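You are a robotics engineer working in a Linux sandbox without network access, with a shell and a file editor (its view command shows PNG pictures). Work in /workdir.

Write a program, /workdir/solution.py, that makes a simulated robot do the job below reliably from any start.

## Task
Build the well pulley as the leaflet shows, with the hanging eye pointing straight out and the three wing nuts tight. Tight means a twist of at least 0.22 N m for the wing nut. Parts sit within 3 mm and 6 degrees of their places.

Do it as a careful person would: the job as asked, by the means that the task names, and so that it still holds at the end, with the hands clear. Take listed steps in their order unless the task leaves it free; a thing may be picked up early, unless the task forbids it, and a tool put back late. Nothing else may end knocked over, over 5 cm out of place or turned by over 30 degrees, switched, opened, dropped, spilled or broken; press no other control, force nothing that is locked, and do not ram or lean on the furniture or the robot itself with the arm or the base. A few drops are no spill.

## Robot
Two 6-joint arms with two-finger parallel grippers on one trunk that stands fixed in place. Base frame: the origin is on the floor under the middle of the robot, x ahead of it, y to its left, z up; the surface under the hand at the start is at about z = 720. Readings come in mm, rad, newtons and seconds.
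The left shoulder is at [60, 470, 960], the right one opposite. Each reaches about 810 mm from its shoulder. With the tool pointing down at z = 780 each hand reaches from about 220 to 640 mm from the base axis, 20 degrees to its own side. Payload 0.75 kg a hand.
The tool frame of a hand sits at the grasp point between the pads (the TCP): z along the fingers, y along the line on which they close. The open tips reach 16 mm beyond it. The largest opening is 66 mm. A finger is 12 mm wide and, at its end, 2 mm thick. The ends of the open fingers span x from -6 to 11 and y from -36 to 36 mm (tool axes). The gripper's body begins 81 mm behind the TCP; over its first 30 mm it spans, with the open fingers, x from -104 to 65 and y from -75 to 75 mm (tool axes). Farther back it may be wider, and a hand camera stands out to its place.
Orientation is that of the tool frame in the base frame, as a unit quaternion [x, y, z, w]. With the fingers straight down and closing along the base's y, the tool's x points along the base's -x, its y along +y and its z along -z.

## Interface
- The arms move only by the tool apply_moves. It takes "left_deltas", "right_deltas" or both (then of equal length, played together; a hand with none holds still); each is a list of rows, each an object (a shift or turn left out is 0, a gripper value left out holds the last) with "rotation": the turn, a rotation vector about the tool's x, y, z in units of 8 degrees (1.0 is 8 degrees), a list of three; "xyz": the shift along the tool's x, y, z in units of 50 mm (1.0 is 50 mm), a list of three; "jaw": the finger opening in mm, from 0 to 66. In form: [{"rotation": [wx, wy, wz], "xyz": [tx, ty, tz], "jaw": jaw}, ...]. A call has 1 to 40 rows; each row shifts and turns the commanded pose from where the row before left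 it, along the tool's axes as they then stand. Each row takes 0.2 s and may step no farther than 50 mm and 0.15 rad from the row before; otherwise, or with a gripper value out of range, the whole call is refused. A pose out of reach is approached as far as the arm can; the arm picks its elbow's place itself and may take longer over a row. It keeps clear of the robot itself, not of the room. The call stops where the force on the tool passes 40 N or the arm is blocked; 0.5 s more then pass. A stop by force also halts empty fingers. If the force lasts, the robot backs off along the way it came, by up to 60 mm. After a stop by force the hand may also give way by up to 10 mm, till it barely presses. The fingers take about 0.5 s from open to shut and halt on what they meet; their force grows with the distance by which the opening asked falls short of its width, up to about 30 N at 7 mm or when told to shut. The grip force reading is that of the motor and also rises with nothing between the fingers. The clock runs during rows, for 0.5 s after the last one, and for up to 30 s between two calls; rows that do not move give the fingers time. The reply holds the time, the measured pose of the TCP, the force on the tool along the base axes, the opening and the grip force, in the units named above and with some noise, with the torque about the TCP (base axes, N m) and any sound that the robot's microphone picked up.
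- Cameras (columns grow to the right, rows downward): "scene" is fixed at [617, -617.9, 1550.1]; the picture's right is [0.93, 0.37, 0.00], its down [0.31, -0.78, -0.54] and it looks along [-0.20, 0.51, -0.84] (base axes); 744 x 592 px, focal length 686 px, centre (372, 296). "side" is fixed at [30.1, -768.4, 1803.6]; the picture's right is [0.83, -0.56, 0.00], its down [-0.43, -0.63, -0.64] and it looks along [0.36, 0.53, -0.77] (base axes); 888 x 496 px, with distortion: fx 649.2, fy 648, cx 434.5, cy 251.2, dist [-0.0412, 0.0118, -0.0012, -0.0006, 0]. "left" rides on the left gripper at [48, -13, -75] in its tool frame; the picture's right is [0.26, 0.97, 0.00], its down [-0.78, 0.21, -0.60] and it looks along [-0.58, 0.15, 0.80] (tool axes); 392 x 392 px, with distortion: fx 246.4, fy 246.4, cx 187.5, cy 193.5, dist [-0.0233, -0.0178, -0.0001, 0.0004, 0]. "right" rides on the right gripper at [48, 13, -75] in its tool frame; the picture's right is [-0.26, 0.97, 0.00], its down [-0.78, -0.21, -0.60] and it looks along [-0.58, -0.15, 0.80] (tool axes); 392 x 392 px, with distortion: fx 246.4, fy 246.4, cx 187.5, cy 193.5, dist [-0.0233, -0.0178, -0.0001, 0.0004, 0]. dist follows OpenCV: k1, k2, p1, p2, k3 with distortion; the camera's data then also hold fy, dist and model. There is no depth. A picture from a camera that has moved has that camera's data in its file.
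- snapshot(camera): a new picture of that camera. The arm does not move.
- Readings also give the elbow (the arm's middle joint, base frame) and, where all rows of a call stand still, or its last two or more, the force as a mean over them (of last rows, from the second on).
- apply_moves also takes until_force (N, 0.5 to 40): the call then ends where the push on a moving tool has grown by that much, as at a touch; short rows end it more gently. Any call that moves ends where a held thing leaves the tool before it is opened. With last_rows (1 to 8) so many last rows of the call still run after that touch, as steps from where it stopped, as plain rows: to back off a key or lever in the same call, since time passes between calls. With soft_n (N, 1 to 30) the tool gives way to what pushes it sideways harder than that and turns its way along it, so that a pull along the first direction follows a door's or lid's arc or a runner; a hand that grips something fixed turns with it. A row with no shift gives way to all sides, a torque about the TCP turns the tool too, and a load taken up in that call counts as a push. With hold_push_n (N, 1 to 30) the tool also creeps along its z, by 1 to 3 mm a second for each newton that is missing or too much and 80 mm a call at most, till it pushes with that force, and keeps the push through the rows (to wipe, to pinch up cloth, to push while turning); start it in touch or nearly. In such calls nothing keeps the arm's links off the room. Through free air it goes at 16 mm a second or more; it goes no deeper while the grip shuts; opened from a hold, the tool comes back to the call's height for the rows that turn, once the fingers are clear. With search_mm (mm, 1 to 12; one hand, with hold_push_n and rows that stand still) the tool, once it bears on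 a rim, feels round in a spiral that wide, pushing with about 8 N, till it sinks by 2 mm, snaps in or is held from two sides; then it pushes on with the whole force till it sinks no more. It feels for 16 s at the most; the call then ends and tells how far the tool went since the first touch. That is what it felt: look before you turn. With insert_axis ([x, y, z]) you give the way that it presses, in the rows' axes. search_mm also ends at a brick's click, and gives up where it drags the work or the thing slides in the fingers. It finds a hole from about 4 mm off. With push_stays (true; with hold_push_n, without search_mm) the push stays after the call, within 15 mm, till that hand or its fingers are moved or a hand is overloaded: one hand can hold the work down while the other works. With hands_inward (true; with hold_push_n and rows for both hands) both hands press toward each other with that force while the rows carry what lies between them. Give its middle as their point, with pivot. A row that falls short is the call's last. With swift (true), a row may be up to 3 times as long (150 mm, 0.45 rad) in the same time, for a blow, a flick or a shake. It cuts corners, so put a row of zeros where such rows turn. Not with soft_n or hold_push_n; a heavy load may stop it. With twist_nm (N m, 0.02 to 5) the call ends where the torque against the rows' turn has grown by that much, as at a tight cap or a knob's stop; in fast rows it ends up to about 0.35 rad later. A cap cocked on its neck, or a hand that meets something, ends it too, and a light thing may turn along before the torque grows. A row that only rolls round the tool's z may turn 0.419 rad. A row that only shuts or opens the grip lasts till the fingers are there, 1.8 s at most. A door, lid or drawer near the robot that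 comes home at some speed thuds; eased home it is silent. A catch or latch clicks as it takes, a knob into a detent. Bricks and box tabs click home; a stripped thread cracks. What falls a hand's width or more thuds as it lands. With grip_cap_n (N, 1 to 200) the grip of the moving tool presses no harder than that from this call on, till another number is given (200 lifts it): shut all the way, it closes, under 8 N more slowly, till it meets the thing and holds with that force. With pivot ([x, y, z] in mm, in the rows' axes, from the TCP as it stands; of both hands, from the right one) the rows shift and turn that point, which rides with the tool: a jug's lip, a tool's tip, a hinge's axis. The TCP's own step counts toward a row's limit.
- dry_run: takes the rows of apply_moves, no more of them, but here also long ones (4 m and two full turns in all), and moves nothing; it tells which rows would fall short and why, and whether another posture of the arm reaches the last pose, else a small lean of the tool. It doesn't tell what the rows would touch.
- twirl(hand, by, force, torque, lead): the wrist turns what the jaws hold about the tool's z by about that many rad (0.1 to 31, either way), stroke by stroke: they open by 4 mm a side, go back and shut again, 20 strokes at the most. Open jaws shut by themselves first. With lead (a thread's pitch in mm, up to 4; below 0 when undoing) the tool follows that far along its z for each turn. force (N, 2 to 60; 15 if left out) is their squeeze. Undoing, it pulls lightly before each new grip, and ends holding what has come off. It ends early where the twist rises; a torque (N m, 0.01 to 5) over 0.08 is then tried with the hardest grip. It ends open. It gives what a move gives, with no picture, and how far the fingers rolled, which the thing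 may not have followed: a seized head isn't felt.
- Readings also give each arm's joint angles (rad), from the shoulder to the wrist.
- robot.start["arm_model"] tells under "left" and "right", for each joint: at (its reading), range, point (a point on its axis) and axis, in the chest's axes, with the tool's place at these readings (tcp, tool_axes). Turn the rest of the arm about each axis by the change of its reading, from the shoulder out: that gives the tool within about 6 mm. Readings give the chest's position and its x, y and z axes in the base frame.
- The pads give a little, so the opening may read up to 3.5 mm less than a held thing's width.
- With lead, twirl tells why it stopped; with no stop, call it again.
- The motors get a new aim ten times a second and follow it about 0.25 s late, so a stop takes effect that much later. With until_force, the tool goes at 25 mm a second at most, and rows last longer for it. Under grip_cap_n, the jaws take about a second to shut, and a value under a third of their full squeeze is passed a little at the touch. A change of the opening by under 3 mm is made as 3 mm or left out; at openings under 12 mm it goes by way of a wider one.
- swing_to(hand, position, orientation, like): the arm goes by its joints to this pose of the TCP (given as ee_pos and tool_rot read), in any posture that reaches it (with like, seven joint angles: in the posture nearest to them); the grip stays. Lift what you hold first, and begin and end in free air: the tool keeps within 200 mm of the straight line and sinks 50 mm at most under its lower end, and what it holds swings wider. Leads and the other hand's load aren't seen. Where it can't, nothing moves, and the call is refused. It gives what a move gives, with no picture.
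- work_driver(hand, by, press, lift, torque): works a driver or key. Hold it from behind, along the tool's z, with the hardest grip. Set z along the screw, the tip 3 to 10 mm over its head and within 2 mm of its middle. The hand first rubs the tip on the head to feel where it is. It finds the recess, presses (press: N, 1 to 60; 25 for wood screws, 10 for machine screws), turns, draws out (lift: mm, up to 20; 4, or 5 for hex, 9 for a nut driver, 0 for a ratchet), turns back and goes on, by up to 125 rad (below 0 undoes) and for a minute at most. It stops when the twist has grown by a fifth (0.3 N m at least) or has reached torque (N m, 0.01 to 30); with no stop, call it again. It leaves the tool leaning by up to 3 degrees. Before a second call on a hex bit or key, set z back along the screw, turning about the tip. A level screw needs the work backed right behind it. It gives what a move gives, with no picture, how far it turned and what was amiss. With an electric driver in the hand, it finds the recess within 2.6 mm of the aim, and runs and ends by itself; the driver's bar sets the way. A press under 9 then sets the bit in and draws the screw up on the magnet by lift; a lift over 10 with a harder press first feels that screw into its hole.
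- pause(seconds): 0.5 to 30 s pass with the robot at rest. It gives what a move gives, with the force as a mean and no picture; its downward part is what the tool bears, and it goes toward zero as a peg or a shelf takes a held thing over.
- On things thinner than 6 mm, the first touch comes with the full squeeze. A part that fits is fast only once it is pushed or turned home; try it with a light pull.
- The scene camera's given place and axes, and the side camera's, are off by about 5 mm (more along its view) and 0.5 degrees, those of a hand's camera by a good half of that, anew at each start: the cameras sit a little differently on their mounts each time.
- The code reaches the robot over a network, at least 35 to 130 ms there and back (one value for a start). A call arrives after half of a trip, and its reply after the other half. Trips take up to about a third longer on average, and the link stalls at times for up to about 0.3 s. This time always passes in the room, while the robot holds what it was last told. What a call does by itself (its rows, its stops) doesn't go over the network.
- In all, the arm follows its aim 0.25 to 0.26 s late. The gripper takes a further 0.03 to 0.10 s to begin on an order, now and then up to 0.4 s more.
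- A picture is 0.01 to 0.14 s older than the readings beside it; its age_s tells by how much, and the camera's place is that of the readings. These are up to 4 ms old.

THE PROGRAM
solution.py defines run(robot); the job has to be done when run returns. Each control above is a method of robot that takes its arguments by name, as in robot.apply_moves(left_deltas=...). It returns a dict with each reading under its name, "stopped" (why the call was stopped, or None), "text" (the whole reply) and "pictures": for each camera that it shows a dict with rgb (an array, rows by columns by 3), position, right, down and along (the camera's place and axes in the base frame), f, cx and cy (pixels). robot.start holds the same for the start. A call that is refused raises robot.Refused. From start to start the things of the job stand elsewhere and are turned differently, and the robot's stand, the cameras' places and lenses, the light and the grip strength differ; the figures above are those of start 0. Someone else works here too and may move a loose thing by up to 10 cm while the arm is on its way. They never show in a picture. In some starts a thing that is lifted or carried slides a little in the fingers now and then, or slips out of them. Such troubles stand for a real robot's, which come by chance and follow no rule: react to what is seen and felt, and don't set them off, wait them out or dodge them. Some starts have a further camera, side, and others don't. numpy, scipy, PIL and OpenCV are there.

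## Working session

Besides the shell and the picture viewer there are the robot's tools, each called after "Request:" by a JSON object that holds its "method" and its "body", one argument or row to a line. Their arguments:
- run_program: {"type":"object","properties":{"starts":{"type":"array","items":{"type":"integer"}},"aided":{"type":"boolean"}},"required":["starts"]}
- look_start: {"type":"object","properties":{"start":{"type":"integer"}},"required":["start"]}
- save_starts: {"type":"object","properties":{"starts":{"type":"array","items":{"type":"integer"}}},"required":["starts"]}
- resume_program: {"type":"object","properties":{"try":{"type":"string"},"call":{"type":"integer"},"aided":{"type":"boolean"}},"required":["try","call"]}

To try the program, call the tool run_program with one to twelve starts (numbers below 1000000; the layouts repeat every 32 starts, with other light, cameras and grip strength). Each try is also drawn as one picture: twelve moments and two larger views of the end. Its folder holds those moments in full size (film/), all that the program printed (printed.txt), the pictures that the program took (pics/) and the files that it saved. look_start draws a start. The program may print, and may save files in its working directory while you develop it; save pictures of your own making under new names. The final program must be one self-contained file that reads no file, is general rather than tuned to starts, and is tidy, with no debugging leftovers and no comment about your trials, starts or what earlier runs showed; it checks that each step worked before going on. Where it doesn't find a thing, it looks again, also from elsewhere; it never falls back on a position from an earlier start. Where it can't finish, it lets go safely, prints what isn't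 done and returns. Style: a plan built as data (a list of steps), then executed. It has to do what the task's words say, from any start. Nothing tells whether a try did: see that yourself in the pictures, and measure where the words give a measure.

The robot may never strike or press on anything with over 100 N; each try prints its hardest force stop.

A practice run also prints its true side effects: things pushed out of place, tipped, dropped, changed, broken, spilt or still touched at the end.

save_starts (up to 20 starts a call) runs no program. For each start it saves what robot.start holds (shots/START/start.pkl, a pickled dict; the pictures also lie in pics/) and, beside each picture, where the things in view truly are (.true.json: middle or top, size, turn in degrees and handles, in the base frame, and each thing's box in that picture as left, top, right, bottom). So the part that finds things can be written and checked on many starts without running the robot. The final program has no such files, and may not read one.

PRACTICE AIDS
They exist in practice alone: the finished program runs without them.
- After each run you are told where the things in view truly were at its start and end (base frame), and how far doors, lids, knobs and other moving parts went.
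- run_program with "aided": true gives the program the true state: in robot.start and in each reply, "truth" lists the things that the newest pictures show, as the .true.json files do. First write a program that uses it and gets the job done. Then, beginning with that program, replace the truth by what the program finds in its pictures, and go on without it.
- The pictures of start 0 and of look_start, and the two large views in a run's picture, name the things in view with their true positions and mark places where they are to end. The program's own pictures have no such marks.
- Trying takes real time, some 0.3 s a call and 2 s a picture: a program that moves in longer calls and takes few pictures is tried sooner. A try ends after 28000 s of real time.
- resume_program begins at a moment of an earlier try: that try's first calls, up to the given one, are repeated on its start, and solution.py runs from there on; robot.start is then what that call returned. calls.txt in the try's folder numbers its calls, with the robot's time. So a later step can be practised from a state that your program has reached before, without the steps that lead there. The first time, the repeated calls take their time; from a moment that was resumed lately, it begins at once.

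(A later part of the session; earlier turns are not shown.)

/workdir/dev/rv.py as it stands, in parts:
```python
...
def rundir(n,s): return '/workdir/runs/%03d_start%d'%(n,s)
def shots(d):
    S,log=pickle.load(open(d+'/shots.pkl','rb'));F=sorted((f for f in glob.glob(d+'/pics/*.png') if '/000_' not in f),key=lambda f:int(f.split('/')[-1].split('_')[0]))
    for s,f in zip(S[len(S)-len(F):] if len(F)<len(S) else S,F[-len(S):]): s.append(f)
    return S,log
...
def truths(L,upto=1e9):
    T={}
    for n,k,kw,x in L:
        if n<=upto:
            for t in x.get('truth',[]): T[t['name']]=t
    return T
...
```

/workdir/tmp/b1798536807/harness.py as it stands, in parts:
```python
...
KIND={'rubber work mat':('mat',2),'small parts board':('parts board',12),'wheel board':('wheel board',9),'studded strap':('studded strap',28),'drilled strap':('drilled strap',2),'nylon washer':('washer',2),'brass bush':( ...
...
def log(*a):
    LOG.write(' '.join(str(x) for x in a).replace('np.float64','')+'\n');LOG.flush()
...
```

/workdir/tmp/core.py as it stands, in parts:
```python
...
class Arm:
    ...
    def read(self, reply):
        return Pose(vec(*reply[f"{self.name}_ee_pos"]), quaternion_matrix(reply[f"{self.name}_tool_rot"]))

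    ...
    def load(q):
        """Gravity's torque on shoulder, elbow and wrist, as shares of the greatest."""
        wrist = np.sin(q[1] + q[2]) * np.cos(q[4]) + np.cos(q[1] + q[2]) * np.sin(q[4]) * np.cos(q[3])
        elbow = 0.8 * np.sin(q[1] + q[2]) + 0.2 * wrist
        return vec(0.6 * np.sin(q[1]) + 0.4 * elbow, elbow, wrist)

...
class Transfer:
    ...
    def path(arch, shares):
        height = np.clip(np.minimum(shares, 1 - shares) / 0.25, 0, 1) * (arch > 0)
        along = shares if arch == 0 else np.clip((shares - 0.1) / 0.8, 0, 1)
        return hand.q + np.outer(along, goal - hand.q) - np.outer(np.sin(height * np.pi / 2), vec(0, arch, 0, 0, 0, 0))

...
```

```bash
cd /workdir; cat src/p6_finding.py | sed -n 1,5p >/dev/null; cat src/p7_scout.py; for s in 101 96; do echo == $s; grep -n "drilled strap on the studs" runs/024_start$s/log.txt; done
```

```text
KINDS = ["mat", "parts board", "wheel board", "leaflet", "studded strap", "drilled strap", "wheel", "eye", "washer",
         "washer", "bush", "sleeve", "nut", "nut", "nut"]
HOMES = {"mat": KINDS[4:5], "wheel board": KINDS[5:7], "parts board": KINDS[7:]}
# Places from which the left hand surveys the table (the right one mirrors them): x, y, yaw and tilt in degrees.
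RASTERS = [[(410, 430, -10, -5), (440, 290, 30, -5), (320, 270, -20, -5), (320, 110, 10, -5), (440, 120, -30, -5),
            (390, 150, -25, 22)],
           [(310, 430, 20, -5), (450, 380, -50, -10), (380, 250, 0, 10), (450, 190, 50, -10), (340, 40, -10, 5),
            (420, 60, 0, 22)]]
WORK_AREA = vec(250, -540), vec(690, 520)
LOW_LEVELS, HIGH_LEVELS = (1, 8, 16), (25, 35, 47)
LARGE = ("studded strap", "drilled strap", "wheel")
PLAIN = 0.12        # the merit from which a sighting counts


class Scout(Rig):
    """Moves the hands about the room and finds the things in it."""

    def __init__(self, robot):
        super().__init__(robot, KINDS)
        self.mat, self.parts_board, self.wheel_board, self.leaflet, self.base = self.tracker.things[:5]
        self.shunned = []
        self.places = [Z * 0]     # where parts have been seen for sure

    def all(self, kind):
        return [thing for thing in self.tracker.things if thing.kind == kind]

    def held(self, hand):
        return next((thing for thing in self.tracker.known() if thing.holder is hand), None)

    def with_parts(self, thing):
        return [thing] + [part for part in self.tracker.known() if part.holder is thing]

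    def support(self, thing):
        """How much of the outline of a thing and the parts on it the last pictures bore out, as far as they showed it."""
        parts = self.with_parts(thing)
        return (1 + sum(part.shown * part.support for part in parts)) / (1 + sum(part.shown for part in parts))

    def refit(self, views, thing, doubts, good=0.45):
        """Fits pictures with ever more doubt about a thing till the fit is good, and keeps the best. Returns its support."""
        before, fits = self.tracker.state(), []
        for doubt in doubts:
            self.tracker.restore(before)
            self.tracker.doubt(thing, doubt)
            self.tracker.update(views)
            fits.append((self.support(thing) - 0.04 * len(fits), self.tracker.state()))
            if self.support(thing) > good:
                break
        self.tracker.restore(max(fits, key=lambda fit: fit[0])[1])
        return self.support(thing)

    def others(self, but):
        """The known things, but for one and what it carries."""
        return [thing for thing in self.tracker.known() if but is None or but not in (thing, thing.holder)]

    def room(self, *without):
        """The known things. Beyond them to both sides, the table is taken to be cluttered."""
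        pairs = [(thing.shape, self.where(thing)) for thing in self.tracker.known()
                 if not isinstance(thing.holder, Hand) and thing not in without]
        pairs.append((SHAPES["stand"], flat(Z * TABLE)))
        for side, board in ((1, self.wheel_board), (-1, self.parts_board)):
            if board.pose is not None:
                edge = max(side * board.pose.p[1] + 90, *(side * place[1] for place in self.places)) + 110
                pairs.append((SHAPES["clutter"], flat((board.pose.p[0] + 200, side * edge, TABLE), np.pi * (side < 0))))
        return Room(pairs, self.shunned)

    # Moving about

    def go(self, hand, q, jaw=None):
        thing = self.held(hand)
        # At full reach the shoulder barely lifts the studded strap, so that is carried low and slowly.
        care = {"clearance": 4, "pace": 8} if thing is self.base else {}
        self.follow(hand, plan_way(hand, self.room(), q, thing and (thing.shape, thing.pose), **care), jaw)

    def park(self, hand):
        home = vec(0.25 if hand is self.right else -0.25, -0.25, 2.0, 0, 1.35, 0)
        if np.abs(hand.q - home).max() > 0.15:
            self.go(hand, home)

    def travel(self, hand, tool, jaw=None):
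        """Takes a hand to a pose, with the other one out of the way."""
        self.park(self.left if hand is self.right else self.right)
        q = hand.solve(tool)
        try:
            if not hand.reaches(q):
                raise Trouble(f"the {hand.name} hand cannot reach {tool.p.round()}")
            self.go(hand, q, jaw)
        except Trouble:
            self.shunned.append(tool)
            raise

    def rise(self, hand, height):
        """Lifts a hand straight up, and draws it in where the arm would come out straight."""
        goal = hand.tool.shifted(Z * height)
        for _ in range(12):
            if hand.reaches(hand.solve(goal)):
                break
            goal = goal.shifted(-Z * height / 20 - 2 * level(hand.q[0]))
        self.straight(hand, goal, 6)
        if hand.tool.p[2] < goal.p[2] - 8:
            self.straight(hand, goal, 6)

    # Finding

    def look_at(self, points, distance, but=None, hands=None):
        """Pictures of some points, each from another side; they also correct what is known of the other things."""
        views, sights = [], []
        for point in points:
            hand, tool, sight = plan_look(hands or self.hands.values(), self.room(but), point, distance, sights[-2:])
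            if hand is not None:
                self.travel(hand, tool, None if self.held(hand) else 66)
                views.append(self.look(hand, self.others(but)))
                sights.append(sight)
        return views

    def look_over(self, centre, but=None):
        corners = [vec(centre[0] + x, centre[1] + y, TABLE + 10) for x, y in ((-70, -70), (70, -70), (70, 70), (-70, 70), (0, 0))]
        return self.look_at(corners, 215, but)

    def raster(self, number):
        views = []
        for hand, side in ((self.left, 1), (self.right, -1)):
            for x, y, yaw, tilt in RASTERS[number % len(RASTERS)]:
                self.travel(hand, Pose(vec(x, side * y, 930), hand_axes(side * yaw * DEG, tilt * DEG)), 66)
                views.append(self.view(hand))
        return views

    def search(self, views, low, high, cell, but=None, on_top=False):
        """A search that passes over the known things; on_top, it also takes in what lies on the large parts."""
        search = Search(views, low, high, cell)
        for thing in self.others(but):
            if on_top and thing.kind in LARGE:
                search.taken.append((thing.shape, self.where(thing)))
            elif thing.kind in GROUNDS:
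                for overhead in search.overheads:
                    overhead.mute(thing.shape, thing.pose)
            elif not isinstance(thing.holder, Hand):
                search.cover(thing.shape, self.where(thing))
        return search

    def find_grounds(self, views):
        """Finds the boards, which calibrate the arms, and then the leaflet and the mat."""
        def accept(thing, sighting, least, doubt):
            if sighting.merit < least:
                raise Trouble(f"the {thing.kind} is not to be seen")
            self.tracker.put(thing, sighting.pose, vec(doubt, doubt, 0.1, 0.001, 0.001, doubt / 180))

        def fit(thing, hand, least, rough=False):
            self.tracker.update([view for view in views if view.name == hand.name], [thing], rough)
            if thing.support < least:
                raise Trouble(f"the pictures do not agree on where the {thing.kind} is")

        search = Search(views, *WORK_AREA, 4, 60)
        for board, hand, span in ((self.parts_board, self.right, (-500, -50)), (self.wheel_board, self.left, (50, 500))):
            accept(board, search.find_ground(board.kind, *span), 0.3, 20)
            fit(board, hand, 0.6, rough=True)
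        self.tracker.update(views, [])
        accept(self.leaflet, find_leaflet(views), 0.7, 0)
        search = Search(views, *WORK_AREA, 4, 60)
        search.cover(self.leaflet.shape, self.leaflet.pose)
        accept(self.mat, search.find_ground("mat", -200, 200), 0.3, 8)
        for hand in (self.right, self.left):
            fit(self.mat, hand, 0.5)
        self.tracker.update(views, [])
        accept(self.leaflet, find_leaflet(views), 0.7, 0)

    def adopt(self, thing, pose, views):
        """Starts to track a thing that has been sighted. A small one that seems about to stand on the ground does so."""
        spread, view = vec(1, 1, 1, *[1.2 / thing.shape.radius] * 3), min(views, key=lambda view: norm(view.pose.p - pose.p))
        if thing.shape.radius < 30 and min(pose.tilt, np.pi - pose.tilt * (thing.kind != "nut")) < 22 * DEG:
            top = pose.out(Z * thing.shape.corners[:, 2].max() * (pose.axis[2] > 0))
            pose, spread[3:5] = pose.turned(swing(pose.axis, Z * np.sign(pose.axis[2])), top), 0.015
            corners = pose.out(thing.shape.corners)
            foot = corners[corners[:, 2] < corners[:, 2].min() + 1]
            rise = min(self.room(thing).height(foot) - foot[:, 2], key=abs)
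            if abs(rise) < 8:
                pose, spread[2] = pose.shifted((top - view.pose.p) * rise / (top - view.pose.p)[2]), 0.3
        if thing is self.base:
            pose = pose @ flat(Z * 0, np.pi * (pose.yaw > 0))
            if self.on_mat(pose):
                pose, spread[2:5] = flat((*pose.p[:2], TABLE + 5), pose.yaw), (0.1, 0.001, 0.001)
        self.tracker.put(thing, pose, spread, seen_by=view)

    def on_mat(self, pose):
        ends = self.mat.pose.into(pose.out(np.outer((-PITCH, PITCH), X)))
        return bool(np.all(np.abs(ends[:, :2]) < (132, 75)) and pose.tilt < 3 * DEG and pose.p[2] < TABLE + 8.5)

    def find_parts(self, things, views, low, high, levels=LOW_LEVELS):
        """Searches pictures for those of some things that are missing."""
        search = self.search(views, low, high, 1.5)
        for kind in dict.fromkeys(thing.kind for thing in things):
            missing = [thing for thing in things if thing.kind == kind and thing.pose is None]
            for sighting in search.sightings(kind, 2 * len(missing) + 3, levels) if missing else []:
                if missing and sighting.merit > PLAIN and not overlaps(kind, sighting.pose, search.taken):
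                    self.adopt(missing.pop(), sighting.pose, views)
                    search.cover(SHAPES[kind], sighting.pose)
                    self.places.append(sighting.pose.p)

    def survey(self):
        """Finds the mat, the boards, the leaflet and the parts about them."""
        for number in range(3):
            views = self.raster(number)
            saved = self.tracker.state()
            try:
                self.find_grounds(views)
                break
            except Trouble:
                self.tracker.restore(saved)
                if number == 2:
                    raise
        for home, kinds in HOMES.items():
            centre = self.all(home)[0].pose.p
            near = views + (self.look_over(centre) if home == "parts board" else [])
            self.tracker.update(views, [])
            self.find_parts([thing for thing in self.tracker.things if thing.kind in kinds], near,
                            centre - (165, 165, 0), centre + (165, 165, 0))
        for thing in self.tracker.things:
            if thing.pose is None:
                self.locate(thing)

    def lose(self, thing):
        thing.lost_at = self.where(thing).out(thing.shape.centre)
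        thing.pose = thing.holder = None

    def inspect(self, thing):
        """Looks closely where a loose thing is thought to be, and takes its pose anew. False if it isn't there."""
        expected, centre, radius = thing.pose, thing.pose.out(thing.shape.centre), thing.shape.radius
        lowest = thing.pose.out(thing.shape.corners)[:, 2].min() - TABLE
        on_top = any(other.shape.distance(self.where(other).into(centre[None]))[0] < min(radius, 25)
                     for other in self.others(thing) if other.kind in LARGE)
        views = []
        for count in (2, 1):
            views += self.look_at([centre] * (len(views) + count), 130 + radius, thing)[len(views):]
            if not views:
                break
            search = self.search(views, centre - 23, centre + 23, 0.75 if radius < 30 else 1.5, thing, on_top)
            found = search.sightings(thing.kind, 4, [max(lowest + change, 0) for change in (-4, 1)], leaning=True)
            before, fits = self.tracker.state(), []
            for sighting in found[:2] + [search.refine(thing.kind, expected)]:
                if sighting.merit > 0.7 * PLAIN:
                    self.adopt(thing, sighting.pose, views)
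                    self.tracker.update(views, [thing])
                    if thing.support > thing.least_support + (0.1 if sighting.merit > PLAIN else 0.3):
                        fits.append((thing.support + sighting.merit, self.tracker.state()))
                    self.tracker.restore(before)
            if fits:
                self.tracker.restore(max(fits, key=lambda fit: fit[0])[1])
                self.places.append(thing.pose.p)
                return True
        self.lose(thing)
        return False

    def locate(self, thing):
        """Makes sure where a loose thing is: where it was last seen, near there or anywhere on the table."""
        if thing.pose is not None and self.inspect(thing):
            return
        last, refuted = thing.lost_at, []
        for number in range(last is None, 3):
            views = self.raster(number) if number else self.look_over(last)
            area = WORK_AREA if number else (last - 165, last + 165)
            for levels, on_top in ((LOW_LEVELS, False), (HIGH_LEVELS, True), (LOW_LEVELS, True)):
                for sighting in self.search(views, *area, 1.5, thing, on_top).sightings(thing.kind, 6, levels)[:2]:
                    place = sighting.pose.out(thing.shape.centre)
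                    if sighting.merit > 0.7 * PLAIN and all(norm(place - other) > 12 for other in refuted):
                        self.adopt(thing, sighting.pose, views)
                        if self.inspect(thing):
                            return
                        refuted.append(place)
        thing.lost_at = last
        raise Trouble(f"the {thing.kind} is nowhere to be seen")
== 101
113:[1022|253] Done: put the drilled strap on the studs. t1945 cpu247
== 96
87:[687|114] Done: put the drilled strap on the studs. t958 cpu62
```

```bash
cd /workdir; awk '/Done: put the eye/{f=1} f' runs/024_start101/log.txt | grep -v "lowered left -\?0\.[0-6]" | cut -c1-190 | head -70
```

```text
[912|237] Done: put the eye on the other end stud. t1819 cpu245
[917|239]  inspect drilled strap [467 352 739] y2 t1 s0.80 TRUE[467 350 739] y2 t0
[917|239]  plan 2 0.0s left cost 0.95 w44 tilt 24 rise 0.0
[931|243]  took w43.8 drilled strap [465 353 777] y-178 t0 s0.87 TRUE[466 350 778] y2 t0
[945|245]   lowered left 5.4 F6 [ 1.1  1.2 54.4] y0 t0.4 s0.88
[970|247]   lowered left 5.3 F6 [ 2.5  2.8 54.3] y0 t1.2 s0.90
[987|249]   lowered left 5.4 F8 [ 1.5  0.3 54.4] y0 t0.3 s0.90
[1009|251]   lowered left -2.3 F1 [-0.5  1.8 46.7] y-0 t0.5 s0.90
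[1019|252]   lowered left 1.0 F7 [ 0.6  2.5 40. ] y0 t1.1 s0.88
[1019|252]  let go drilled strap [465 -40 767] y-87 t1 s0.88 TRUE[464 -44 768] y92 t1 F7 handtilt 28
[1022|253]  measure True [-0.1  1.  39.2] y0 t0.6 s0.92 TRUE[464 -44 768] y92 t0
[1022|253] Done: put the drilled strap on the studs. t1945 cpu247
[1028|255]  measure False [-0.8  0.2  3.8] y-1 t0.2 s0.65 TRUE[ 466 -146  746] y-89 t2
[1028|255] Done: point the eye straight out. t1967 cpu248
[1032|257]  inspect nut [ 390 -349  739] y95 t0 s0.78 TRUE[ 389 -352  739] y-85 t0
[1032|257]  plan 24 0.1s right cost 0.00 w39 tilt 0 rise 0.0
[1047|261]  took w38.7 nut [ 390 -349  783] y-84 t0 s0.81 TRUE[ 389 -352  783] y-84 t0
[1059|263]   lowered left 2.2 F12 [-1.6  0.3 51.2] y120 t0.4 s0.69
[1060|264]  let go nut [ 467 -114  786] y33 t0 s0.73 TRUE[ 466 -118  786] y33 t0 F12 handtilt 0
[1063|265]  measure True [-0.2  0.1 53. ] y120 t0.1 s0.62 TRUE[ 466 -118  786] y33 t0
[1079|269]   nut [-0.5 -0.1 52. ] y67 t0.3 s0.62 TRUE[ 466 -118  785] y-21 t0 q5 1.93 T0.09 w23.1  base y-87
[1082|270]   nut [-0.6 -0.1 51.3] y-112 t0.2 s0.57 TRUE[ 466 -118  785] y160 t0 q5 1.92 T0.04 w23.3  base y-88
[1088|271]   nut [-0.5 -0.1 50.6] y67 t0.2 s0.60 TRUE[ 466 -118  784] y-21 t0 q5 1.93 T0.02 w22.9  base y-87
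[1094|272]   nut [-0.5 -0.  50. ] y-123 t0.2 s0.44 TRUE[ 466 -118  784] y159 t0 q5 1.93 T0.05 w23.1  base y-88
[1100|273]   nut [-0.5 -0.  49.4] y62 t0.3 s0.61 TRUE[ 466 -118  783] y-26 t0 q5 1.93 T0.04 w23.3  base y-87
[1106|274]   nut [-0.5 -0.  48.7] y-115 t0.3 s0.52 TRUE[ 466 -118  782] y158 t0 q5 1.94 T0.04 w22.0  base y-87
[1109|275]   nut [-0.5  0.  48.1] y68 t0.3 s0.55 TRUE[ 466 -118  782] y-20 t0 q5 1.93 T0.05 w23.3  base y-87
[1115|276]   nut [-0.5  0.  47.4] y-118 t0.2 s0.53 TRUE[ 466 -118  781] y154 t0 q5 1.93 T0.07 w22.9  base y-87
[1121|277]   nut [-0.5  0.  46.8] y67 t0.3 s0.60 TRUE[ 466 -118  780] y-21 t0 q5 1.94 T0.06 w23.1  base y-87
[1123|277]   roll 23 q5 0.11 T-0.01 w23.1 stopped in row 8 (right hand): the torque grew by the amount asked; the commanded pose is now the measured one
[1125|278]   nut [-0.5  0.  46.5] y-22 t0.3 s0.31 TRUE[ 462 -118  780] y-103 t0 q5 0.11 T-0.01 w23.1 s base y-93
[1129|278]   roll 23 q5 0.37 T-0.04 w23.3 stopped in row 6 (right hand): the torque grew by the amount asked; the commanded pose is now the measured one
[1131|279]   nut [-0.5 -0.  46.4] y-14 t0.3 s0.46 TRUE[ 459 -112  780] y-123 t0 q5 0.37 T-0.04 w23.3 s base y-112
[1135|279]   roll 23 q5 0.76 T0.02 w21.6 stopped in row 6 (right hand): the torque grew by the amount asked; the commanded pose is now the measured one
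[1137|280]   refit studded strap s0.22
[1137|280]   nut [-0.5 -0.  46.4] y-36 t0.3 s0.58 TRUE[ 458 -108  780] y-154 t0 q5 0.76 T0.02 w21.6 st base y-113
[1137|280] TROUBLE  the pulley is not where it was seen t2126 cpu254
[1137|280]  recover
[1142|282]   refit studded strap s0.22
[1142|282]  look_over
[1159|289]  measure False [-0.2 -0.6 46. ] y-12 t0.0 s0.55 TRUE[ 458 -108  780] y-154 t0
[1178|292]   roll 23 q5 1.24 T0.01 w21.1 stopped in row 6 (right hand): the torque grew by the amount asked; the commanded pose is now the measured one
[1180|293]   nut [-0.5 -0.8 46.1] y-22 t0.1 s0.25 TRUE[ 456 -103  780] y-177 t0 q5 1.24 T0.01 w21.1 st base y-166
[1184|293]   roll 23 q5 1.66 T0.03 w21.6 stopped in row 6 (right hand): the torque grew by the amount asked; the commanded pose is now the measured one
[1186|294]   nut [-0.5 -0.8 46.1] y-21 t0.2 s0.43 TRUE[ 456 -101  780] y166 t0 q5 1.66 T0.03 w21.6 st base y178
[1190|294]   roll 23 q5 1.87 T0.09 w23.1 stopped in row 5 (right hand): the torque grew by the amount asked; the commanded pose is now the measured one
[1192|295]   nut [-0.5 -0.8 46. ] y-22 t0.2 s0.39 TRUE[ 457 -101  780] y166 t0 q5 1.87 T0.09 w23.1 st base y177
[1196|295]   roll 23 q5 1.91 T0.06 w20.7 stopped in row 4 (right hand): the torque grew by the amount asked; the commanded pose is now the measured one
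[1198|296]   nut [-0.5 -0.8 46. ] y-22 t0.2 s0.39 TRUE[457 -99 780] y164 t0 q5 1.91 T0.06 w20.7 st base y176
[1202|296]   roll 23 q5 1.91 T0.04 w23.5 stopped in row 4 (right hand): the torque grew by the amount asked; the commanded pose is now the measured one
[1204|297]   nut [-0.5 -0.8 45.9] y-22 t0.3 s0.41 TRUE[457 -99 780] y164 t0 q5 1.91 T0.04 w23.5 st base y175
[1208|297]   roll 23 q5 1.90 T0.50 w20.5 stopped in row 4 (right hand): the torque grew by the amount asked; the commanded pose is now the measured one
[1210|298]   nut [-0.5 -0.8 45.9] y-26 t0.3 s0.36 TRUE[459 -97 780] y152 t0 q5 1.90 T0.50 w20.5 st base y165
[1216|299]   nut [-0.5 -0.8 46. ] y-19 t0.3 s0.38 TRUE[459 -97 780] y152 t0 q5 1.97 T0.01 w22.7  base y165
[1220|299]   roll 23 q5 -0.94 T0.03 w21.6 stopped in row 6 (right hand): the torque grew by the amount asked; the commanded pose is now the measured one
[1222|300]   refit studded strap s0.25
[1222|300]   nut [-0.5 -0.8 46. ] y-23 t0.3 s0.17 TRUE[458 -99 780] y127 t0 q5 -0.94 T0.03 w21.6 s base y159
[1222|300] TROUBLE  the pulley is not where it was seen t2272 cpu264
[1222|300]  recover
[1231|304]  measure False [-0.2 -0.  46. ] y-11 t0.1 s0.45 TRUE[458 -99 780] y127 t0
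[1248|307]   roll 23 q5 -0.50 T0.03 w21.1 stopped in row 6 (right hand): the torque grew by the amount asked; the commanded pose is now the measured one
[1250|308]   refit studded strap s0.19
[1250|308]   nut [-0.3  0.1 45.9] y-21 t0.2 s0.19 TRUE[459 -99 780] y99 t0 q5 -0.50 T0.03 w21.1 s base y138
[1250|308] TROUBLE  the pulley is not where it was seen t2312 cpu269
[1250|308]  recover
[1255|310]   refit studded strap s0.30
[1255|310]  look_over
[1269|317]  measure False [-0.7  0.3 46.2] y-10 t0.2 s0.64 TRUE[459 -99 780] y99 t0
[1284|320]   roll 23 q5 0.03 T0.05 w21.3 stopped in row 6 (right hand): the torque grew by the amount asked; the commanded pose is now the measured one
[1286|321]   refit studded strap s0.18
```

```bash
cd /workdir/dev; cat ../src/p*.py > ../tmp/core.py; cat > q20.py <<'E'
from rv import *
for s,marks in ((101,[912,1022,1028,1123]),(121,None),(96,[687]),(97,None),(105,None),(124,None)):
    d=rundir(24,s);S,L=shots(d)
    txt=open(d+'/log.txt').read().split('\n')
    n=[int(l[1:].split('|')[0]) for l in txt if 'Done: point the eye' in l][0]
    print('==',s,n)
    last={}
    for c,k,kw,x in L:
        if c<=n+45:
            for t in x.get('truth',[]):
                if abs(t['centre'][1])<200: last[(t['name'],round(t['centre'][2]/15) if 'washer' in t['name'] else 0)]=(c,t)
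    for k,(c,t) in last.items():
        if k[0] in KIND and KIND[k[0]][0] not in('mat','leaflet','parts board','wheel board'): print(c,k[0],t['centre'],t['yaw'],t['tilt'],t.get('foot_top_z'))
E
python q20.py
```

```text
== 101 1028
1073 studded strap [463.0, -44.0, 753.0] -88.0 0 [725.0, 780.0]
1073 wing nut [466.0, -118.0, 786.0] 33.0 0 [776.0, 796.0]
721 nylon washer [461.0, -41.0, 803.0] -61.0 1 [801.0, 805.0]
723 nylon washer [463.0, -43.0, 791.0] -62.0 1 [789.0, 793.0]
734 nylon washer [461.0, -43.0, 775.0] -62.0 0 [773.0, 777.0]
1073 nylon washer [463.0, -44.0, 762.0] -58.0 0 [760.0, 764.0]
456 nylon washer [459.0, -39.0, 745.0] -62.0 1 [743.0, 747.0]
1073 nylon washer [463.0, -44.0, 731.0] -58.0 0 [729.0, 733.0]
1073 brass bush [463.0, -44.0, 746.0] -7.0 0 [733.0, 760.0]
1073 pulley wheel [463.0, -45.0, 746.0] -158.0 0 [733.0, 759.0]
1073 spacer sleeve [460.0, 30.0, 747.0] 70.0 0 [729.0, 764.0]
1073 hanging eye [467.0, -146.0, 746.0] -89.0 2 [727.0, 765.0]
1073 drilled strap [464.0, -45.0, 768.0] 92.0 1 [766.0, 771.0]
== 121 722
767 studded strap [509.0, 31.0, 753.0] -91.0 0 [725.0, 780.0]
767 brass bush [509.0, 31.0, 746.0] 93.0 0 [733.0, 760.0]
767 wing nut [508.0, -43.0, 786.0] -46.0 0 [776.0, 796.0]
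308 nylon washer [511.0, 30.0, 809.0] -26.0 1 [807.0, 811.0]
310 nylon washer [509.0, 31.0, 792.0] -25.0 0 [790.0, 794.0]
319 nylon washer [508.0, 31.0, 776.0] -26.0 0 [774.0, 778.0]
767 nylon washer [509.0, 31.0, 762.0] -26.0 0 [760.0, 764.0]
767 nylon washer [509.0, 31.0, 731.0] -5.0 0 [729.0, 733.0]
767 pulley wheel [509.0, 31.0, 746.0] -47.0 0 [733.0, 759.0]
767 spacer sleeve [510.0, 105.0, 747.0] -94.0 0 [729.0, 764.0]
767 hanging eye [508.0, -71.0, 746.0] -89.0 2 [727.0, 765.0]
767 drilled strap [510.0, 30.0, 768.0] 89.0 1 [766.0, 771.0]
== 96 721
766 studded strap [507.0, -31.0, 753.0] -92.0 0 [725.0, 780.0]
403 nylon washer [506.0, -34.0, 803.0] -52.0 0 [801.0, 805.0]
405 nylon washer [508.0, -34.0, 790.0] -52.0 0 [788.0, 792.0]
417 nylon washer [506.0, -33.0, 773.0] -52.0 1 [771.0, 775.0]
766 nylon washer [507.0, -31.0, 762.0] -54.0 0 [760.0, 764.0]
196 nylon washer [501.0, -34.0, 743.0] -42.0 1 [740.0, 745.0]
766 nylon washer [507.0, -31.0, 731.0] -42.0 0 [729.0, 733.0]
766 brass bush [507.0, -31.0, 746.0] -96.0 0 [733.0, 760.0]
766 pulley wheel [507.0, -32.0, 746.0] 144.0 0 [733.0, 759.0]
766 spacer sleeve [509.0, 43.0, 747.0] -56.0 0 [729.0, 764.0]
766 hanging eye [506.0, -133.0, 746.0] -87.0 2 [727.0, 765.0]
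766 drilled strap [508.0, -32.0, 768.0] -92.0 0 [766.0, 770.0]
== 97 866
911 studded strap [404.0, -67.0, 753.0] -88.0 0 [725.0, 780.0]
911 pulley wheel [404.0, -67.0, 746.0] -43.0 0 [733.0, 759.0]
144 nylon washer [402.0, -67.0, 805.0] -145.0 13 [799.0, 811.0]
465 nylon washer [405.0, -65.0, 788.0] 40.0 5 [785.0, 791.0]
481 nylon washer [402.0, -67.0, 776.0] 39.0 1 [773.0, 778.0]
911 nylon washer [404.0, -66.0, 762.0] 39.0 0 [760.0, 764.0]
164 nylon washer [402.0, -67.0, 744.0] -145.0 12 [738.0, 749.0]
911 nylon washer [404.0, -66.0, 731.0] -147.0 0 [729.0, 733.0]
911 brass bush [404.0, -67.0, 746.0] 139.0 180 [733.0, 760.0]
911 spacer sleeve [400.0, 7.0, 747.0] -75.0 0 [729.0, 764.0]
911 hanging eye [407.0, -169.0, 746.0] -89.0 2 [727.0, 765.0]
911 drilled strap [404.0, -68.0, 768.0] 92.0 0 [766.0, 770.0]
== 105 687
732 studded strap [457.0, 37.0, 753.0] -91.0 0 [725.0, 780.0]
732 brass bush [457.0, 37.0, 746.0] -63.0 0 [733.0, 760.0]
732 spacer sleeve [458.0, 112.0, 747.0] 128.0 0 [729.0, 764.0]
732 wing nut [455.0, -37.0, 786.0] -46.0 0 [776.0, 796.0]
126 nylon washer [461.0, 40.0, 806.0] -24.0 0 [804.0, 808.0]
417 nylon washer [456.0, 37.0, 775.0] -24.0 1 [773.0, 777.0]
412 nylon washer [457.0, 38.0, 789.0] -24.0 0 [787.0, 791.0]
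732 nylon washer [456.0, 37.0, 762.0] -28.0 0 [760.0, 764.0]
219 nylon washer [456.0, 39.0, 745.0] -30.0 0 [743.0, 747.0]
732 nylon washer [457.0, 38.0, 731.0] -29.0 0 [729.0, 733.0]
732 pulley wheel [457.0, 36.0, 746.0] 147.0 0 [733.0, 759.0]
732 hanging eye [456.0, -65.0, 747.0] -90.0 0 [729.0, 764.0]
732 drilled strap [457.0, 37.0, 766.0] -91.0 0 [764.0, 768.0]
== 124 471
516 studded strap [444.0, -33.0, 753.0] -83.0 0 [725.0, 780.0]
516 wing nut [453.0, -107.0, 786.0] 37.0 0 [776.0, 796.0]
104 nylon washer [444.0, -36.0, 805.0] -91.0 0 [803.0, 807.0]
313 nylon washer [444.0, -31.0, 792.0] -61.0 1 [790.0, 794.0]
325 nylon washer [444.0, -31.0, 774.0] -61.0 1 [771.0, 776.0]
516 nylon washer [444.0, -33.0, 762.0] -61.0 0 [760.0, 764.0]
141 nylon washer [442.0, -33.0, 743.0] -92.0 6 [739.0, 746.0]
516 nylon washer [445.0, -34.0, 731.0] -91.0 0 [729.0, 733.0]
516 brass bush [445.0, -33.0, 746.0] -55.0 0 [733.0, 760.0]
516 pulley wheel [445.0, -34.0, 746.0] 95.0 0 [733.0, 759.0]
516 spacer sleeve [435.0, 40.0, 747.0] 155.0 0 [729.0, 764.0]
516 hanging eye [456.0, -134.0, 747.0] -84.0 0 [729.0, 764.0]
516 drilled strap [444.0, -32.0, 766.0] 97.0 0 [764.0, 768.0]
```

```bash
cd /workdir; for s in 121 96 97 105 124; do echo == $s; awk '/Done: put the eye/{f=1} f{print} /Done: point the eye/{exit}' runs/024_start$s/log.txt | grep "lowered\|let go\|measure" | cut -c1-150; done
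```

```text
== 121
[681|117]   lowered left -1.4 F-1 [-1.2 -1.1 47.6] y-0 t0.5 s0.96
[687|118]   lowered left 2.1 F6 [-0.1  0.7 41.1] y-0 t0.7 s0.97
[687|118]  let go drilled strap [509  32 768] y-92 t1 s0.97 TRUE[509  30 768] y88 t0 F6 handtilt 18
[690|119]  measure True [ 0.1  0.7 39.2] y-0 t0.4 s0.97 TRUE[509  30 768] y88 t0
[696|121]  measure False [-0.3  0.1  3.9] y-2 t0.3 s0.57 TRUE[505 -71 746] y-91 t2
[722|126]  measure False [-0.1  0.1  3.7] y0 t0.1 s0.50 TRUE[506 -71 746] y-90 t2
== 96
[679|112]   lowered left -0.9 F-0 [-1.3 -0.6 48.1] y0 t0.3 s0.78
[684|113]   lowered left 3.3 F8 [ 1.1  2.  42.3] y-0 t0.7 s0.87
[684|113]  let go drilled strap [508 -34 769] y-91 t1 s0.87 TRUE[508 -32 768] y-92 t0 F8 handtilt 41
[687|114]  measure True [-0.   0.6 39.1] y-1 t0.4 s0.84 TRUE[508 -32 768] y-92 t0
[693|116]  measure False [-0.9  0.4  3.9] y-6 t0.2 s0.55 TRUE[ 503 -133  746] y-93 t1
[721|121]  measure False [ 0.  -0.4  4. ] y0 t0.2 s0.45 TRUE[ 506 -133  746] y-87 t2
== 97
[646|149]   lowered left 5.8 F8 [ 1.6  0.3 54.8] y-0 t0.6 s0.95
[662|151]   lowered left 5.9 F7 [ 3.1  1.7 54.9] y0 t0.9 s0.96
[684|153]   lowered left 6.0 F8 [ 3.9  1.2 55. ] y-0 t1.1 s0.96
[701|155]   lowered left 5.7 F6 [ 1.6  2.8 54.7] y0 t0.8 s0.95
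[718|157]   lowered left 6.1 F7 [ 2.2  0.5 55.1] y-0 t0.7 s0.95
[738|159]   lowered left 5.6 F7 [ 5.3  3.8 54.6] y0 t1.8 s0.95
[755|161]   lowered left 5.8 F7 [ 3.   2.4 54.8] y0 t1.4 s0.93
[781|163]   lowered left 5.8 F7 [ 4.1  1.8 54.8] y0 t1.1 s0.93
[800|165]   lowered left 5.8 F8 [ 3.2  3.2 54.8] y-0 t1.1 s0.93
[815|167]   lowered left 5.8 F7 [ 1.4 -0.7 54.8] y0 t0.7 s0.91
[826|169]   lowered left 6.0 F8 [ 4.3  2.3 55. ] y0 t0.9 s0.84
[846|171]   lowered left 0.3 F-0 [-2.2  0.6 49.3] y-0 t0.4 s0.93
[858|172]   lowered left 1.8 F9 [ 0.6  1.3 40.8] y0 t0.3 s0.92
[858|172]  let go drilled strap [405 -67 768] y-87 t0 s0.92 TRUE[404 -68 768] y92 t1 F9 handtilt 30
[861|173]  measure True [-0.3  0.9 39.2] y0 t0.5 s0.89 TRUE[404 -68 768] y92 t0
[866|175]  measure False [-0.8 -0.2  3.9] y-1 t0.2 s0.58 TRUE[ 407 -169  746] y-89 t2
== 105
[640|130]   lowered left 0.2 F-1 [-0.5 -1.3 49.2] y180 t0.2 s0.97
[644|131]   lowered left 0.3 F3 [ 0.7  0.1 39.3] y180 t0.5 s1.00
[644|131]  let go drilled strap [457  36 766] y89 t1 s1.00 TRUE[458  37 766] y-91 t0 F3 handtilt 6
[647|132]  measure True [-0.1  1.1 39. ] y179 t0.3 s0.97 TRUE[458  38 766] y-91 t0
[653|134]  measure False [-0.3 -0.   4.1] y-2 t0.1 s0.62 TRUE[455 -64 747] y-91 t0
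[687|139]  measure False [-0.5  0.1  3.7] y1 t0.3 s0.48 TRUE[456 -64 747] y-90 t0
== 124
[457|98]   lowered left -1.7 F0 [ 0.4 -0.4 47.3] y-0 t0.3 s0.95
[462|99]   lowered left 0.2 F0 [-0.8 -0.7 39.2] y0 t0.2 s0.94
[462|99]  let go drilled strap [443 -30 766] y-83 t0 s0.94 TRUE[444 -33 767] y97 t1 F0 handtilt 18
[465|100]  measure True [-0.4 -0.2 39.2] y1 t0.5 s0.99 TRUE[444 -32 766] y97 t0
[471|102]  measure False [-0.5  0.4  4.3] y-1 t0.3 s0.54 TRUE[ 456 -134  746] y-84 t0
```

```bash
cd /workdir/dev; cat > q20.py <<'E'
from rv import *
import sys
for s in (97,121,105):
    d=rundir(24,s);S,L=shots(d)
    txt=open(d+'/log.txt').read().split('\n')
    n=[int(l[1:].split('|')[0]) for l in txt if 'Done: put the sleeve' in l][0]
    print('==',s,n,[(l.split(']')[0],l.split('Done:')[1][:25]) for l in txt if 'Done' in l][6:])
    last={}
    for c,k,kw,x in L:
        if c>=n:
            for t in x.get('truth',[]):
                if t['name'] in('hanging eye','drilled strap') and abs(t['centre'][1])<200 and t['centre'][2]<772:
                    key=(t['tilt'],tuple(t['foot_top_z']))
                    if last.get(t['name'])!=key: print(c,t['name'],t['centre'],t['yaw'],key)
                    last[t['name']]=key
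E
python q20.py | head -90
```

```text
== 97 550 [('[550|129', ' put the sleeve on one en'), ('[616|141', ' put the eye on the other'), ('[861|173', ' put the drilled strap on'), ('[866|175', ' point the eye straight o'), ('[1096|220', ' tighten a wing nut over '), ('[1338|268', ' tighten a wing nut over '), ('[1611|325', ' tighten a wing nut over '), ('[1619|328', ' check the pulley. t2373 ')]
606 hanging eye [407.0, -167.0, 769.0] -89.0 (1, (751.0, 788.0))
607 hanging eye [407.0, -167.0, 766.0] -89.0 (2, (748.0, 785.0))
608 hanging eye [407.0, -167.0, 763.0] -89.0 (1, (744.0, 782.0))
609 hanging eye [407.0, -167.0, 760.0] -89.0 (1, (741.0, 778.0))
610 hanging eye [407.0, -167.0, 756.0] -89.0 (1, (738.0, 775.0))
611 hanging eye [407.0, -167.0, 752.0] -89.0 (1, (734.0, 771.0))
612 hanging eye [407.0, -167.0, 748.0] -89.0 (2, (730.0, 767.0))
613 hanging eye [407.0, -167.0, 747.0] -89.0 (1, (728.0, 766.0))
614 hanging eye [406.0, -167.0, 746.0] -89.0 (2, (727.0, 765.0))
851 drilled strap [404.0, -67.0, 770.0] 92.0 (1, (767.0, 773.0))
852 drilled strap [404.0, -67.0, 770.0] 92.0 (1, (768.0, 773.0))
853 drilled strap [404.0, -67.0, 770.0] 92.0 (1, (767.0, 773.0))
854 drilled strap [405.0, -67.0, 769.0] 92.0 (1, (766.0, 771.0))
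859 drilled strap [404.0, -68.0, 768.0] 92.0 (0, (766.0, 770.0))
975 drilled strap [404.0, -68.0, 768.0] 92.0 (0, (766.0, 771.0))
977 drilled strap [404.0, -68.0, 768.0] 92.0 (1, (766.0, 771.0))
1009 drilled strap [404.0, -68.0, 768.0] 92.0 (2, (766.0, 771.0))
1025 drilled strap [404.0, -68.0, 768.0] 92.0 (2, (765.0, 771.0))
1034 drilled strap [404.0, -68.0, 768.0] 92.0 (0, (766.0, 770.0))
1038 hanging eye [404.0, -170.0, 747.0] -91.0 (0, (729.0, 764.0))
1038 drilled strap [404.0, -68.0, 766.0] 91.0 (0, (764.0, 768.0))
1589 drilled strap [430.0, -66.0, 766.0] 70.0 (0, (764.0, 769.0))
1591 drilled strap [431.0, -66.0, 766.0] 70.0 (0, (764.0, 768.0))
1607 drilled strap [433.0, -68.0, 767.0] 67.0 (0, (764.0, 769.0))
1608 drilled strap [433.0, -68.0, 766.0] 67.0 (0, (764.0, 768.0))
== 121 596 [('[596|99', ' put the sleeve on one en'), ('[648|109', ' put the eye on the other'), ('[690|119', ' put the drilled strap on'), ('[722|126', ' point the eye straight o')]
632 hanging eye [505.0, -71.0, 771.0] -91.0 (2, (751.0, 790.0))
633 hanging eye [505.0, -71.0, 768.0] -91.0 (2, (749.0, 787.0))
634 hanging eye [505.0, -71.0, 765.0] -91.0 (2, (746.0, 784.0))
635 hanging eye [505.0, -71.0, 762.0] -91.0 (2, (743.0, 782.0))
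636 hanging eye [505.0, -71.0, 762.0] -91.0 (2, (743.0, 781.0))
637 hanging eye [505.0, -71.0, 759.0] -91.0 (2, (740.0, 779.0))
638 hanging eye [505.0, -71.0, 758.0] -91.0 (2, (739.0, 778.0))
639 hanging eye [505.0, -71.0, 756.0] -91.0 (2, (737.0, 775.0))
640 hanging eye [505.0, -71.0, 755.0] -91.0 (2, (736.0, 775.0))
641 hanging eye [505.0, -71.0, 752.0] -91.0 (2, (733.0, 771.0))
642 hanging eye [505.0, -71.0, 750.0] -91.0 (2, (731.0, 770.0))
643 hanging eye [505.0, -71.0, 750.0] -91.0 (2, (731.0, 769.0))
645 hanging eye [505.0, -71.0, 746.0] -91.0 (2, (727.0, 765.0))
683 drilled strap [509.0, 30.0, 771.0] 88.0 (1, (768.0, 775.0))
684 drilled strap [509.0, 30.0, 768.0] 88.0 (0, (766.0, 770.0))
755 drilled strap [509.0, 30.0, 768.0] 88.0 (1, (766.0, 771.0))
779 drilled strap [510.0, 30.0, 768.0] 89.0 (2, (766.0, 771.0))
780 drilled strap [510.0, 30.0, 768.0] 89.0 (1, (766.0, 771.0))
785 drilled strap [510.0, 30.0, 768.0] 89.0 (2, (766.0, 771.0))
790 drilled strap [510.0, 30.0, 769.0] 89.0 (3, (765.0, 772.0))
791 drilled strap [510.0, 30.0, 768.0] 89.0 (2, (765.0, 771.0))
798 drilled strap [510.0, 30.0, 768.0] 89.0 (3, (765.0, 771.0))
808 drilled strap [510.0, 30.0, 768.0] 89.0 (4, (765.0, 772.0))
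814 drilled strap [510.0, 30.0, 768.0] 89.0 (3, (765.0, 771.0))
815 drilled strap [509.0, 30.0, 768.0] 88.0 (0, (766.0, 770.0))
826 drilled strap [533.0, 30.0, 769.0] 66.0 (0, (766.0, 771.0))
1059 drilled strap [484.0, -98.0, 768.0] -109.0 (0, (766.0, 770.0))
== 105 556 [('[556|112', ' put the sleeve on one en'), ('[609|122', ' put the eye on the other'), ('[647|132', ' put the drilled strap on'), ('[687|139', ' point the eye straight o'), ('[868|171', ' tighten a wing nut over '), ('[1046|204', ' tighten a wing nut over '), ('[1426|265', ' tighten a wing nut over '), ('[1433|268', ' check the pulley. t2074 ')]
597 hanging eye [455.0, -65.0, 771.0] -91.0 (1, (752.0, 789.0))
598 hanging eye [455.0, -64.0, 769.0] -91.0 (1, (751.0, 787.0))
599 hanging eye [455.0, -64.0, 767.0] -91.0 (1, (748.0, 785.0))
600 hanging eye [455.0, -64.0, 763.0] -91.0 (1, (745.0, 781.0))
601 hanging eye [456.0, -64.0, 759.0] -91.0 (1, (741.0, 777.0))
602 hanging eye [455.0, -64.0, 757.0] -91.0 (1, (739.0, 775.0))
603 hanging eye [455.0, -65.0, 754.0] -91.0 (1, (735.0, 772.0))
604 hanging eye [455.0, -65.0, 751.0] -91.0 (1, (733.0, 769.0))
605 hanging eye [455.0, -65.0, 748.0] -91.0 (1, (730.0, 766.0))
606 hanging eye [455.0, -65.0, 746.0] -91.0 (1, (728.0, 765.0))
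643 drilled strap [456.0, 38.0, 768.0] -91.0 (0, (765.0, 770.0))
644 drilled strap [458.0, 37.0, 766.0] -91.0 (0, (764.0, 769.0))
645 hanging eye [455.0, -64.0, 747.0] -91.0 (0, (729.0, 764.0))
645 drilled strap [458.0, 38.0, 766.0] -91.0 (0, (764.0, 768.0))
864 hanging eye [457.0, -63.0, 747.0] -90.0 (0, (730.0, 765.0))
864 drilled strap [460.0, 39.0, 767.0] -92.0 (0, (764.0, 769.0))
865 hanging eye [457.0, -63.0, 747.0] -90.0 (0, (729.0, 764.0))
865 drilled strap [460.0, 39.0, 766.0] -92.0 (0, (764.0, 768.0))
954 hanging eye [457.0, -63.0, 747.0] -91.0 (1, (729.0, 765.0))
954 drilled strap [461.0, 39.0, 766.0] -92.0 (1, (764.0, 769.0))
955 hanging eye [457.0, -63.0, 747.0] -91.0 (0, (729.0, 764.0))
955 drilled strap [460.0, 39.0, 766.0] -92.0 (0, (764.0, 768.0))
986 hanging eye [455.0, -52.0, 747.0] -88.0 (1, (729.0, 765.0))
986 drilled strap [455.0, 50.0, 766.0] -90.0 (1, (764.0, 769.0))
987 hanging eye [455.0, -52.0, 747.0] -88.0 (0, (729.0, 764.0))
987 drilled strap [454.0, 50.0, 766.0] -90.0 (0, (764.0, 768.0))
1415 hanging eye [443.0, -49.0, 747.0] -100.0 (1, (729.0, 765.0))
1415 drilled strap [464.0, 51.0, 766.0] -102.0 (1, (764.0, 769.0))
1416 hanging eye [442.0, -49.0, 747.0] -101.0 (0, (729.0, 764.0))
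1416 drilled strap [464.0, 51.0, 766.0] -102.0 (0, (764.0, 768.0))
1422 drilled strap [465.0, 51.0, 766.0] -104.0 (0, (764.0, 769.0))
1423 drilled strap [465.0, 51.0, 766.0] -104.0 (0, (764.0, 768.0))
```

```bash
cd /workdir/dev; cat > q21.py <<'E'
from rv import *
import sys,os
for d in sorted(glob.glob('/workdir/runs/0[12]*_start*')):
    if not os.path.exists(d+'/log.txt') or not os.path.exists(d+'/shots.pkl'): continue
    txt=open(d+'/log.txt').read().split('\n')
    n=[int(l[1:].split('|')[0]) for l in txt if 'Done: put the drilled' in l]
    if not n: continue
    try: S,L=pickle.load(open(d+'/shots.pkl','rb'))
    except Exception as e: print(d,e);continue
    T=truths(L,n[0])
    if 'drilled strap' not in T: continue
    i=[k for k,l in enumerate(txt) if 'Done: put the drilled' in l][0]
    low=[l for l in txt[:i] if 'lowered' in l][-1]
    down=next((c for c,k,kw,x in L if c>n[0]-12 for t in x.get('truth',[]) if t['name']=='drilled strap' and t['foot_top_z'][1]<769.5),None)
    print(d[14:],n[0],T['drilled strap']['foot_top_z'],'eye',T['hanging eye']['tilt'],T['hanging eye']['foot_top_z'],'down at',down,low.split('lowered')[1])
    del S,L
E
python q21.py
```

```text
020_start21 471 [764.0, 768.0] eye 1 [728.0, 764.0] down at 468  left 0.6 F4 [ 0.7  1.8 39.6] y-0 t0.1 s0.95
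020_start3 455 [764.0, 768.0] eye 0 [729.0, 764.0] down at 450  left 1.7 F5 [ 0.8  0.8 40.7] y0 t0.3 s0.97
020_start4 500 [764.0, 768.0] eye 1 [728.0, 764.0] down at 498  left 3.7 F6 [ 2.   1.1 42.7] y0 t0.9 s0.98
021_start20 643 [766.0, 770.0] eye 2 [727.0, 765.0] down at None  left 2.2 F7 [ 0.7  1.3 41.2] y-180 t0.4 s0.97
021_start3 468 [766.0, 771.0] eye 1 [728.0, 765.0] down at 569  left 2.2 F7 [ 0.4  1.3 41.2] y-0 t0.2 s0.96
023_start35 408 [764.0, 771.0] eye 1 [728.0, 765.0] down at 525  left 1.6 F8 [ 1.1  0.6 40.6] y0 t0.3 s0.96
023_start38 467 [764.0, 768.0] eye 0 [729.0, 764.0] down at 461  left 0.5 F7 [ 1.   1.8 39.5] y0 t0.5 s0.88
023_start52 525 [764.0, 768.0] eye 0 [729.0, 764.0] down at 522  left 0.3 F6 [ 0.6  1.8 39.3] y0 t0.6 s0.96
024_start101 1022 [766.0, 770.0] eye 2 [727.0, 765.0] down at None  left 1.0 F7 [ 0.6  2.5 40. ] y0 t1.1 s0.88
024_start105 647 [764.0, 768.0] eye 0 [729.0, 764.0] down at 644  left 0.3 F3 [ 0.7  0.1 39.3] y180 t0.5 s1.00
024_start106 420 [764.0, 771.0] eye 1 [728.0, 764.0] down at 451  left 1.3 F11 [ 1.8  0.8 40.3] y0 t0.2 s0.97
024_start121 690 [766.0, 770.0] eye 2 [727.0, 765.0] down at None  left 2.1 F6 [-0.1  0.7 41.1] y-0 t0.7 s0.97
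024_start124 465 [764.0, 768.0] eye 0 [729.0, 764.0] down at 463  left 0.2 F0 [-0.8 -0.7 39.2] y0 t0.2 s0.94
024_start96 687 [766.0, 770.0] eye 1 [728.0, 765.0] down at 827  left 3.3 F8 [ 1.1  2.  42.3] y-0 t0.7 s0.87
024_start97 861 [766.0, 770.0] eye 2 [727.0, 765.0] down at 1038  left 1.8 F9 [ 0.6  1.3 40.8] y0 t0.3 s0.92
```

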